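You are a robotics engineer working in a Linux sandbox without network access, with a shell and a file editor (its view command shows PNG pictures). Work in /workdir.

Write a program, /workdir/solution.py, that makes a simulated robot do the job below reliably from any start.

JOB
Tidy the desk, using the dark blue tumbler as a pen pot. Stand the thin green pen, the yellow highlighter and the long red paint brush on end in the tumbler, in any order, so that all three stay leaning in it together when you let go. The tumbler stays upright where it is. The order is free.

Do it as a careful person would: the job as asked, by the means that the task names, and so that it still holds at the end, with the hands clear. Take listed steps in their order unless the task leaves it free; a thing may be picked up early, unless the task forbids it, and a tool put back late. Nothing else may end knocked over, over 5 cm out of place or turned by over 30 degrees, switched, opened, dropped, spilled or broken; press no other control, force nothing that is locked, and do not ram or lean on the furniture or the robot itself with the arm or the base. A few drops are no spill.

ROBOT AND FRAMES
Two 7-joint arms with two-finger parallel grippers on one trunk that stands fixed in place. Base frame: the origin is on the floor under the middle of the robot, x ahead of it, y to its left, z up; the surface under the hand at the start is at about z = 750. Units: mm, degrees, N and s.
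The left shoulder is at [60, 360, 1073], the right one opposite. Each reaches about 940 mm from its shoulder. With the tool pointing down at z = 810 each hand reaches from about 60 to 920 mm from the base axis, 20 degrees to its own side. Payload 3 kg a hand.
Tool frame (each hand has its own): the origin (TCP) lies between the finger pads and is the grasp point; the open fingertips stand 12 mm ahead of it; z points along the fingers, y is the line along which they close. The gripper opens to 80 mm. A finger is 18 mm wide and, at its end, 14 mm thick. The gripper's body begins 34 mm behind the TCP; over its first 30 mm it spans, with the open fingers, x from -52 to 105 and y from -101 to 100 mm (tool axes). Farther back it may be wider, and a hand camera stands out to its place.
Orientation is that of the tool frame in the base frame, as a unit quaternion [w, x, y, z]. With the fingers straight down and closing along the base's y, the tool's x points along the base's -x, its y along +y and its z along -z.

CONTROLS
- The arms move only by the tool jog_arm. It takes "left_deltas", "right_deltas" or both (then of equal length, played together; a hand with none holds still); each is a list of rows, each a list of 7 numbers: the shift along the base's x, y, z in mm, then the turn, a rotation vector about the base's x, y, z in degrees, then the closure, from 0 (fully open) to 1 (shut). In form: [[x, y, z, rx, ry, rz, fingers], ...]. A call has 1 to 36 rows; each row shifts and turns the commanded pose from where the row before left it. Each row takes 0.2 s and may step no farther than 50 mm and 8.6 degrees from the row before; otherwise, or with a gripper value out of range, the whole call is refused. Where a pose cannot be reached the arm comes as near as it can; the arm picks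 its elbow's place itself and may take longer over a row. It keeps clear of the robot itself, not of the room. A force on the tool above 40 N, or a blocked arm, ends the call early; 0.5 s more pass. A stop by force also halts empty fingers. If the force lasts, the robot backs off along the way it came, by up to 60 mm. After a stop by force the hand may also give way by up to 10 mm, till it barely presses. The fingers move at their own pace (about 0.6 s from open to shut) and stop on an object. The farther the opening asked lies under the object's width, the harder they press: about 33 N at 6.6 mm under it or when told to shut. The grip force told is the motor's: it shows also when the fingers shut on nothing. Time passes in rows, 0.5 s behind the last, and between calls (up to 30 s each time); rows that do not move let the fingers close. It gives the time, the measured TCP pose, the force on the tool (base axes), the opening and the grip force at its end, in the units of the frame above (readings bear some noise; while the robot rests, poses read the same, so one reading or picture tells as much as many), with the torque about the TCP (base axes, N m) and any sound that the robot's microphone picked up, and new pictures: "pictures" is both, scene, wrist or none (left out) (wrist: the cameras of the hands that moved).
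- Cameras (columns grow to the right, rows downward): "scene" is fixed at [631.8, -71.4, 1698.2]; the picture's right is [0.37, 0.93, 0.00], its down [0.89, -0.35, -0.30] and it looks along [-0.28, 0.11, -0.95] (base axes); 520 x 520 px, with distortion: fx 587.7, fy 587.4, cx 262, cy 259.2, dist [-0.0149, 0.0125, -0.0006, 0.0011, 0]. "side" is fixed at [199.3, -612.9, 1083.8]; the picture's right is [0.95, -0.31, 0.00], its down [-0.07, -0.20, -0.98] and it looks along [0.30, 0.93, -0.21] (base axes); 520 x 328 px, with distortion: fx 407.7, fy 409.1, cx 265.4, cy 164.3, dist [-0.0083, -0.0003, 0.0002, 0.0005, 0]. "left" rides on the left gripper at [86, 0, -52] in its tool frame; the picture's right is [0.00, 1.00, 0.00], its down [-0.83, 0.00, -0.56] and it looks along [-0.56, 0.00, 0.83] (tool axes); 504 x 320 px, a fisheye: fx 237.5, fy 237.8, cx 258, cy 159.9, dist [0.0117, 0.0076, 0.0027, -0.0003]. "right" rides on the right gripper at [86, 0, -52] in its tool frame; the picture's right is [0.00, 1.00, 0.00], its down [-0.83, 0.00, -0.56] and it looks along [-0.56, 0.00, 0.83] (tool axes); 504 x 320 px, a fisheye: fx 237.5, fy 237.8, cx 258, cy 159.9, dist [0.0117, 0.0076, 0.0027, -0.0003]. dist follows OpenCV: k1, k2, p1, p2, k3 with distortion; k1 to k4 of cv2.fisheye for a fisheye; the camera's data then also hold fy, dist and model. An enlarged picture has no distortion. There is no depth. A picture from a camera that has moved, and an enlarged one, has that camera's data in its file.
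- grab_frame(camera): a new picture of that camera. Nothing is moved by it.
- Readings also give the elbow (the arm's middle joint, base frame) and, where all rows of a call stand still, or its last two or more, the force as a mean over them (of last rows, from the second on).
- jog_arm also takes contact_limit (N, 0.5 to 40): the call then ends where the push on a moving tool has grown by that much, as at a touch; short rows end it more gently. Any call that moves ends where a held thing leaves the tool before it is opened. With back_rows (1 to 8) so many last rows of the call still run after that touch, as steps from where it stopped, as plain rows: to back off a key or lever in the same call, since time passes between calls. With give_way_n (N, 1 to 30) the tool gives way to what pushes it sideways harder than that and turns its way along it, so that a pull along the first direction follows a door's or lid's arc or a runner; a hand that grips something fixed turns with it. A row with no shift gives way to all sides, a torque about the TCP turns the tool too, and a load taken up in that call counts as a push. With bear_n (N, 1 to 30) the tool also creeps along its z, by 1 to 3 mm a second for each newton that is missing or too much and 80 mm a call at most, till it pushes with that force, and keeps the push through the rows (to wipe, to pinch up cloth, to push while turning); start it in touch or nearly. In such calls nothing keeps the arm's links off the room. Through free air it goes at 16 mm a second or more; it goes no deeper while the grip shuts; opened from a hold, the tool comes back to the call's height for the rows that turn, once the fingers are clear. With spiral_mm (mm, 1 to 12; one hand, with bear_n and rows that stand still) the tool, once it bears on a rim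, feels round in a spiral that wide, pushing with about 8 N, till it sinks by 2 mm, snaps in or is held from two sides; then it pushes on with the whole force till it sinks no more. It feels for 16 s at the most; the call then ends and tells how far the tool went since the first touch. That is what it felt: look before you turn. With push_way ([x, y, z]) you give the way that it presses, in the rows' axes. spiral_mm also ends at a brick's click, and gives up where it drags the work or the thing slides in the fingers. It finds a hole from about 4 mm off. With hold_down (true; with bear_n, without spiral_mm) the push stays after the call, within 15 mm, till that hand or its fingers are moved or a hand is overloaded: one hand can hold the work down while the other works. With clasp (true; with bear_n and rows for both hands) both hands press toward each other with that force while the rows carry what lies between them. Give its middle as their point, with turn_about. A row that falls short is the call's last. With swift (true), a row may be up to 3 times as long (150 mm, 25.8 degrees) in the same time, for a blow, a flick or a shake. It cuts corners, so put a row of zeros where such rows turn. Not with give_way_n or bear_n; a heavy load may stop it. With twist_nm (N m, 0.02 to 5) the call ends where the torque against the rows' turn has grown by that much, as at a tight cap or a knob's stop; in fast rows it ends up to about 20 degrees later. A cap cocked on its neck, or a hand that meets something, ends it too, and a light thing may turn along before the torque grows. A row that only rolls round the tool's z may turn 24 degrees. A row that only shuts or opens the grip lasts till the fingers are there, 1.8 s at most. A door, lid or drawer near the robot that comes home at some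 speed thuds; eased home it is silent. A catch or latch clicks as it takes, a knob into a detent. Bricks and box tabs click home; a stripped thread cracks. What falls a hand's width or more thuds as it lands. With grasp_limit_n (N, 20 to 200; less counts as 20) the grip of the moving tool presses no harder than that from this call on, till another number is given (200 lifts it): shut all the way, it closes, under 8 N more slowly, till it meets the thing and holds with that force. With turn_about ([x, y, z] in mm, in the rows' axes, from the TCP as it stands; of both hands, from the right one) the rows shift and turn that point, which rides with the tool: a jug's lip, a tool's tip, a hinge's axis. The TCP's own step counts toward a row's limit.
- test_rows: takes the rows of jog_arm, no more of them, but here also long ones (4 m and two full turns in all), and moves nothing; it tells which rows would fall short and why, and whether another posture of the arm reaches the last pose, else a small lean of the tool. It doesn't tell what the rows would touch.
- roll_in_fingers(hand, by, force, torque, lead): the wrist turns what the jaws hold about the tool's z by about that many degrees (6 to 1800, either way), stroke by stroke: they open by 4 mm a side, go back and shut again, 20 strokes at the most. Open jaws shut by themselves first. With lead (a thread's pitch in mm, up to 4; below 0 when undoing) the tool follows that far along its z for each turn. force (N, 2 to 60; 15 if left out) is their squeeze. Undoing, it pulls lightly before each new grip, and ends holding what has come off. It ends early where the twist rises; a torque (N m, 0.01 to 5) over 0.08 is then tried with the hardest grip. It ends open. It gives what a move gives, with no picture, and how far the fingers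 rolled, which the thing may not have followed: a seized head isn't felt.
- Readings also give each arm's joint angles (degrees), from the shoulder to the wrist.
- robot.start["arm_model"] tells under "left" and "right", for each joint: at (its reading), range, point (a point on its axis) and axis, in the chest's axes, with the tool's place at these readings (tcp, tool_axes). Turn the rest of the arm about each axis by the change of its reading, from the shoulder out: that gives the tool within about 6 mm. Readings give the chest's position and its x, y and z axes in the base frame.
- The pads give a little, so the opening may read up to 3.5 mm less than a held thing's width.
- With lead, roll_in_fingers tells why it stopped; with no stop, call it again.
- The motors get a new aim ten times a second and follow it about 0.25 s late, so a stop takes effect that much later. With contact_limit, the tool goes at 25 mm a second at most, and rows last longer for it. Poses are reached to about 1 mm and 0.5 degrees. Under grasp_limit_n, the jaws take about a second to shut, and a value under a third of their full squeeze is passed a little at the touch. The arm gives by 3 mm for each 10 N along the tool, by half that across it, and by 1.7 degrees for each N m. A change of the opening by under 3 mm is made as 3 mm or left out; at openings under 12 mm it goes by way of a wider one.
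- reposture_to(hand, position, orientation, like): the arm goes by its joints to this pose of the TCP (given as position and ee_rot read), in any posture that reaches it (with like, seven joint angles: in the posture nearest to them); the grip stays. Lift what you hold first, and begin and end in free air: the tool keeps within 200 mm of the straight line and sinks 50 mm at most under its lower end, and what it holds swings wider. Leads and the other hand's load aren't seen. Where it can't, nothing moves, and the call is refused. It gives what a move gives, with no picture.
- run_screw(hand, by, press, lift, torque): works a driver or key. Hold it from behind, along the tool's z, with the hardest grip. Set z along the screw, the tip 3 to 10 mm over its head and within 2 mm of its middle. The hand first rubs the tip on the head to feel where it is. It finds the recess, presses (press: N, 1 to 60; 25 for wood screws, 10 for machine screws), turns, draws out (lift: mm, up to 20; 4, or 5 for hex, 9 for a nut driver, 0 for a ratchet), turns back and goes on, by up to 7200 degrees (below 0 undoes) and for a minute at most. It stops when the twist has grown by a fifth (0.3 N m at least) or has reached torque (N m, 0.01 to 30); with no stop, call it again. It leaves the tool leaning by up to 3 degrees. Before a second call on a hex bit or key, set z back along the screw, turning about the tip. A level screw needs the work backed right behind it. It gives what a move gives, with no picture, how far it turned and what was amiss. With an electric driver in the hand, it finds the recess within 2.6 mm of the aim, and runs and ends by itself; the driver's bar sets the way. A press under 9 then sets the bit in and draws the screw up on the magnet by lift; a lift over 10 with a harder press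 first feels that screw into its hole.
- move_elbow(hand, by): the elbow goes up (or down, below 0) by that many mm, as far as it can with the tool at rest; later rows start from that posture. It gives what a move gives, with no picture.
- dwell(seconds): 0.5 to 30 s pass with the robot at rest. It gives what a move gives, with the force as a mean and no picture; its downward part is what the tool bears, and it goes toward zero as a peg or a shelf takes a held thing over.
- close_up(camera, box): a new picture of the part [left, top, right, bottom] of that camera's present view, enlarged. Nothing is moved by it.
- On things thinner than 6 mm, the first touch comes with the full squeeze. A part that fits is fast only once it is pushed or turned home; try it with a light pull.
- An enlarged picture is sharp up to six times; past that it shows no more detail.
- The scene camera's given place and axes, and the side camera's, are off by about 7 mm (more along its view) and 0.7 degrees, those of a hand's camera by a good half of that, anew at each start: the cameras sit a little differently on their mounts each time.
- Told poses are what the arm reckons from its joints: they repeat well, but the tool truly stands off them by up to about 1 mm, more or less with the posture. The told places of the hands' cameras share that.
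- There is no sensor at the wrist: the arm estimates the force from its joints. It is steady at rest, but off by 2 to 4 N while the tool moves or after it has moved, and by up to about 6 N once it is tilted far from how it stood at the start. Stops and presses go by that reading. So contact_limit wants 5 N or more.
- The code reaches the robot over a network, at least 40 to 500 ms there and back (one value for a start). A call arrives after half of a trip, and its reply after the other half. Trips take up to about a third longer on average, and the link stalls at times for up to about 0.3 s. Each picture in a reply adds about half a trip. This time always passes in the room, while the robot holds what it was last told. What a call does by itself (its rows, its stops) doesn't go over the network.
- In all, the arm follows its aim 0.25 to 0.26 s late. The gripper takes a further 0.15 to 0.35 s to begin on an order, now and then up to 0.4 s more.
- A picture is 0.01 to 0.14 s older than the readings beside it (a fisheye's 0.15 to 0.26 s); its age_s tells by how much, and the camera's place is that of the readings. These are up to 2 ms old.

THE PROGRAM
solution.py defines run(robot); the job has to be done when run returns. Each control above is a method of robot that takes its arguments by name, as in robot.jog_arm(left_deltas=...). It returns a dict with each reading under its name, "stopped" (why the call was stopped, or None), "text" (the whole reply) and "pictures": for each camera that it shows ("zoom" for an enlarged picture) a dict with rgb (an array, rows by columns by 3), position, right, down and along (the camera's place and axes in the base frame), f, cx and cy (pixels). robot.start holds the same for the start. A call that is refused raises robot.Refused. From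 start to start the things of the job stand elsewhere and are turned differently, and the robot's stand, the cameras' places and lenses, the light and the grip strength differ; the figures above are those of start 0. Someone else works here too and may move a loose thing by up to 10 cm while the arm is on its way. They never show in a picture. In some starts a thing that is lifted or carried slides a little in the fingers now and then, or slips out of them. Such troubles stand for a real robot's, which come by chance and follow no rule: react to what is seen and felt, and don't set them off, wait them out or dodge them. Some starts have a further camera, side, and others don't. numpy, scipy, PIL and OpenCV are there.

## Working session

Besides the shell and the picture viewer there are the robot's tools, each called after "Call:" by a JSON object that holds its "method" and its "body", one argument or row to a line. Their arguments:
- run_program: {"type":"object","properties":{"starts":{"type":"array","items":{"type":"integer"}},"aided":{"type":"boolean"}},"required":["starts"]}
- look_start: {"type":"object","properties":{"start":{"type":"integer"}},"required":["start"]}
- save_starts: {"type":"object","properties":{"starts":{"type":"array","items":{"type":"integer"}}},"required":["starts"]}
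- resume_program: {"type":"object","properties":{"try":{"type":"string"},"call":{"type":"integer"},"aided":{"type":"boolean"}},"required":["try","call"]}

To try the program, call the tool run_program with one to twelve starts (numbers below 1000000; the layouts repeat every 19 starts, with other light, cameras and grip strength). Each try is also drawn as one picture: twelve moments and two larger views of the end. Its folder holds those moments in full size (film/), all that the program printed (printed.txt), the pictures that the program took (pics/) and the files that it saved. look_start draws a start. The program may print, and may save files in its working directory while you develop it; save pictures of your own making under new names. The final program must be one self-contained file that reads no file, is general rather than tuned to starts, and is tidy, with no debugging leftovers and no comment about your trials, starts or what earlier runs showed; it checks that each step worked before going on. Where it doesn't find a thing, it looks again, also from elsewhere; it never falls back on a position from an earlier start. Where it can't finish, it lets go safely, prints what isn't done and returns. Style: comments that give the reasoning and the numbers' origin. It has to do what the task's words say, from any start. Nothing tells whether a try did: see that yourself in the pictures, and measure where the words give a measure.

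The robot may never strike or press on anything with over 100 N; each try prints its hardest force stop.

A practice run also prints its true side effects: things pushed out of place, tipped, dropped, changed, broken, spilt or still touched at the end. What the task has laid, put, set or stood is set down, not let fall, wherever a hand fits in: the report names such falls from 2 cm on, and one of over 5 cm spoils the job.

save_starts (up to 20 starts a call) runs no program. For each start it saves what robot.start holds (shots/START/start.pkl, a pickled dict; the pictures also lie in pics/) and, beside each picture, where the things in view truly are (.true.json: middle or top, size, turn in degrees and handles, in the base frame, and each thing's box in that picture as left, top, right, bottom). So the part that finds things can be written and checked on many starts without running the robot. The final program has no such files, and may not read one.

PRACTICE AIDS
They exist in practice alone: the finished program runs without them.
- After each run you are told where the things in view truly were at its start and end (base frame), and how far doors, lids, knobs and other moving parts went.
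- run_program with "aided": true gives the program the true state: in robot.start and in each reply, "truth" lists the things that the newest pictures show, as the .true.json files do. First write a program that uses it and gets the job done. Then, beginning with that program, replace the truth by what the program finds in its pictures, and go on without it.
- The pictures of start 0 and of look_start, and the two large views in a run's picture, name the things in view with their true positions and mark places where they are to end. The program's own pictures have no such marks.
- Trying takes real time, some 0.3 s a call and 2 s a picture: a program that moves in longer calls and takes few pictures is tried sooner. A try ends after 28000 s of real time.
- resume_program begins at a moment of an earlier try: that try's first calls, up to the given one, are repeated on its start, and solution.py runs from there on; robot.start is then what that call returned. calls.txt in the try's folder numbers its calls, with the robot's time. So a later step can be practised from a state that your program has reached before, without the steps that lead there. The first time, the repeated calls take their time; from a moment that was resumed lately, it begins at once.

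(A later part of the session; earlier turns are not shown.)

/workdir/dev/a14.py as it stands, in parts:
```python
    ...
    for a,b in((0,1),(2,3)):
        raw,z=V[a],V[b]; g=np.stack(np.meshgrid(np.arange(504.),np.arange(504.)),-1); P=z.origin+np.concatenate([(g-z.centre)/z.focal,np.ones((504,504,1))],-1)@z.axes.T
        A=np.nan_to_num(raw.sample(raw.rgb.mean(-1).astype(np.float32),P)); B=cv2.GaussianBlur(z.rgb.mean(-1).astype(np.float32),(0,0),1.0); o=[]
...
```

View /workdir/m.png

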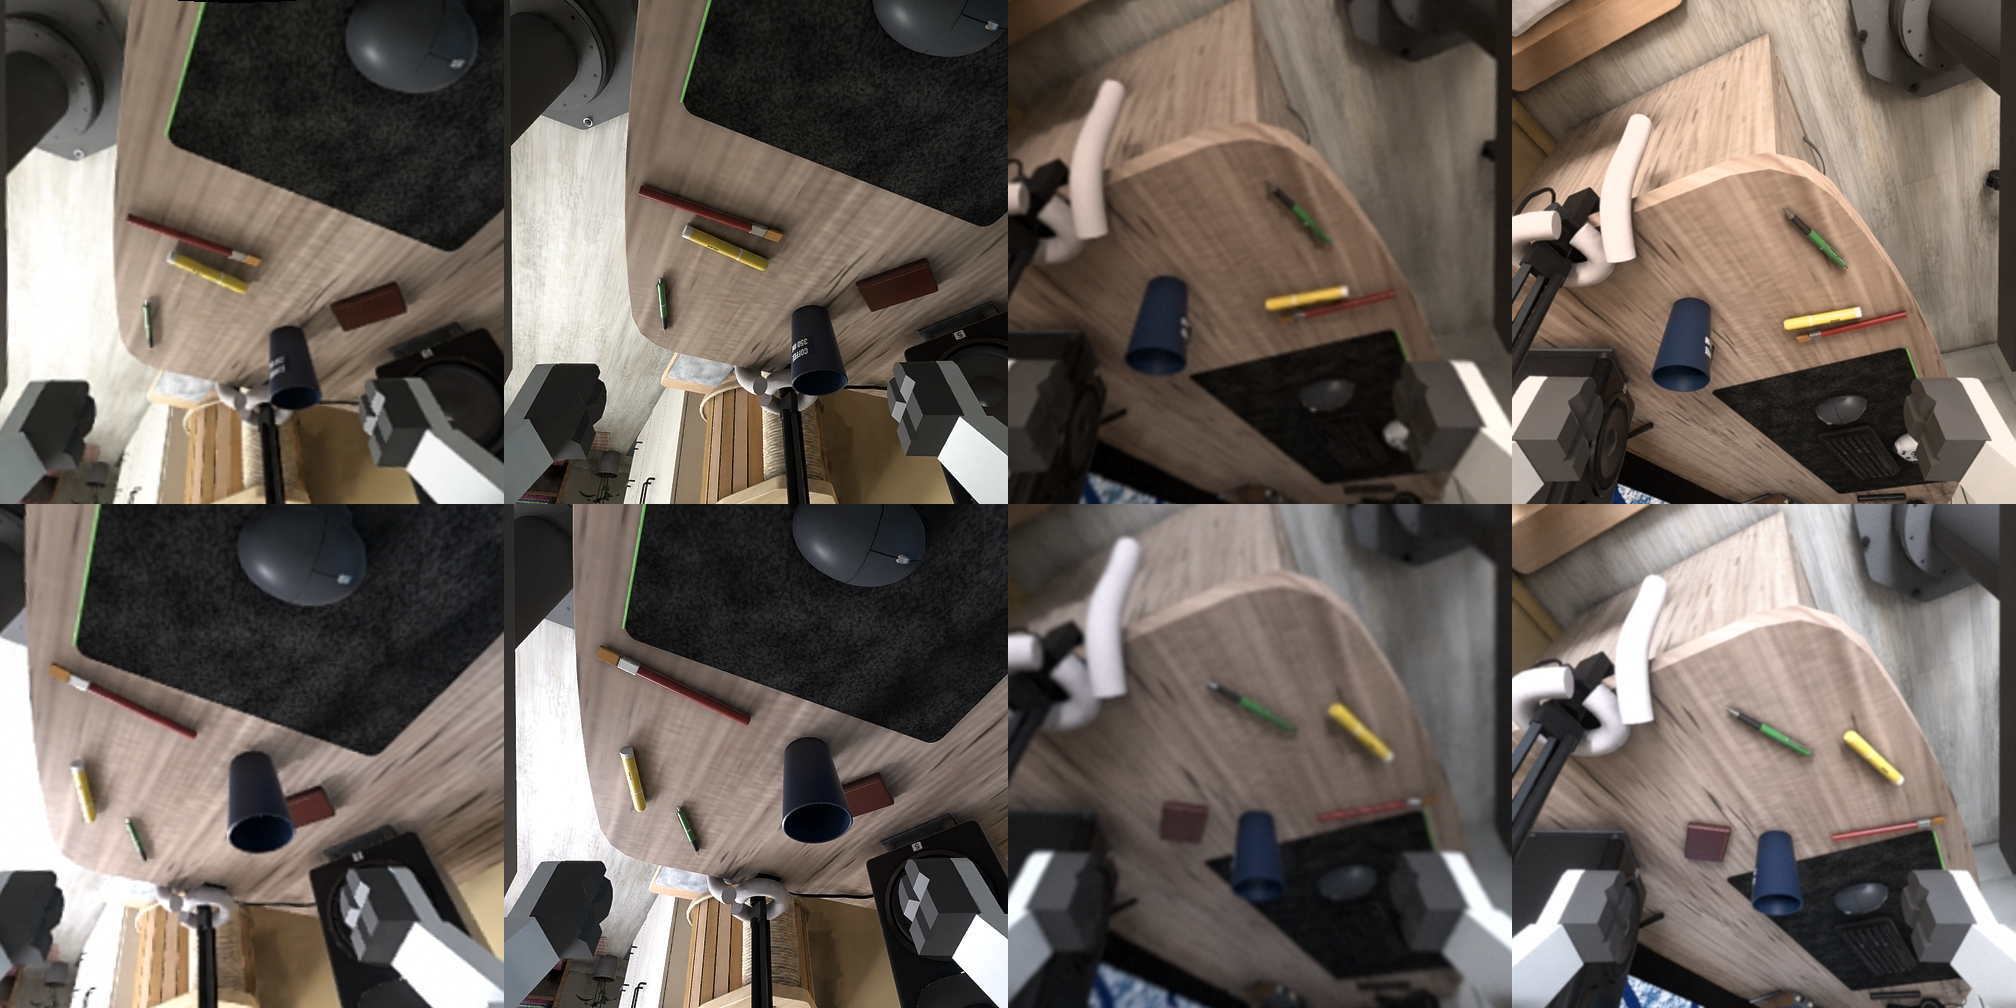

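```bash
cd /workdir && sed -i 's/P=z.origin+np.concatenate/P=z.origin+500*np.concatenate/' dev/a14.py && python3 dev/a14.py
```

```text
0 left 60 [0.77 0.59] [ 0.76  0.02  0.11  0.63 -0.08 -0.07] [251.8 251.5] [258.  159.9]
0 right 63 [0.79 0.84] [ 0.73  0.05  0.09  0.82  0.11 -0.12] [251.8 251.5] [258.  159.9]
1 left 61 [0.82 0.59] [ 0.82 -0.06  0.14  0.55  0.04  0.07] [251.8 251.5] [258.  159.9]
1 right 61 [0.85 0.81] [ 0.75  0.07  0.18  0.73  0.06 -0.12] [251.8 251.5] [258.  159.9]
2 left 43 [0.78 0.59] [ 0.78  0.03  0.09  0.62 -0.03 -0.31] [251.8 251.5] [258.  159.9]
2 right 65 [0.69 0.77] [ 0.7   0.14 -0.05  0.74  0.06 -0.34] [251.8 251.5] [258.  159.9]
3 left 41 [0.68 0.7 ] [ 0.69 -0.16  0.11  0.69  0.1  -0.21] [251.8 251.5] [258.  159.9]
3 right 63 [1.01 0.76] [ 0.96  0.09  0.01  0.77 -0.08 -0.25] [251.8 251.5] [258.  159.9]
4 left 61 [1.18 0.47] [ 1.17  0.16 -0.1   0.47 -0.13  0.06] [251.8 251.5] [258.  159.9]
4 right 53 [0.86 0.77] [ 0.87  0.04 -0.03  0.65 -0.13 -0.06] [251.8 251.5] [258.  159.9]
5 left 61 [0.83 0.42] [ 0.76  0.13 -0.07  0.37 -0.06 -0.03] [251.8 251.5] [258.  159.9]
5 right 62 [0.82 0.75] [ 0.78 -0.04 -0.22  0.73  0.01 -0.21] [251.8 251.5] [258.  159.9]
```

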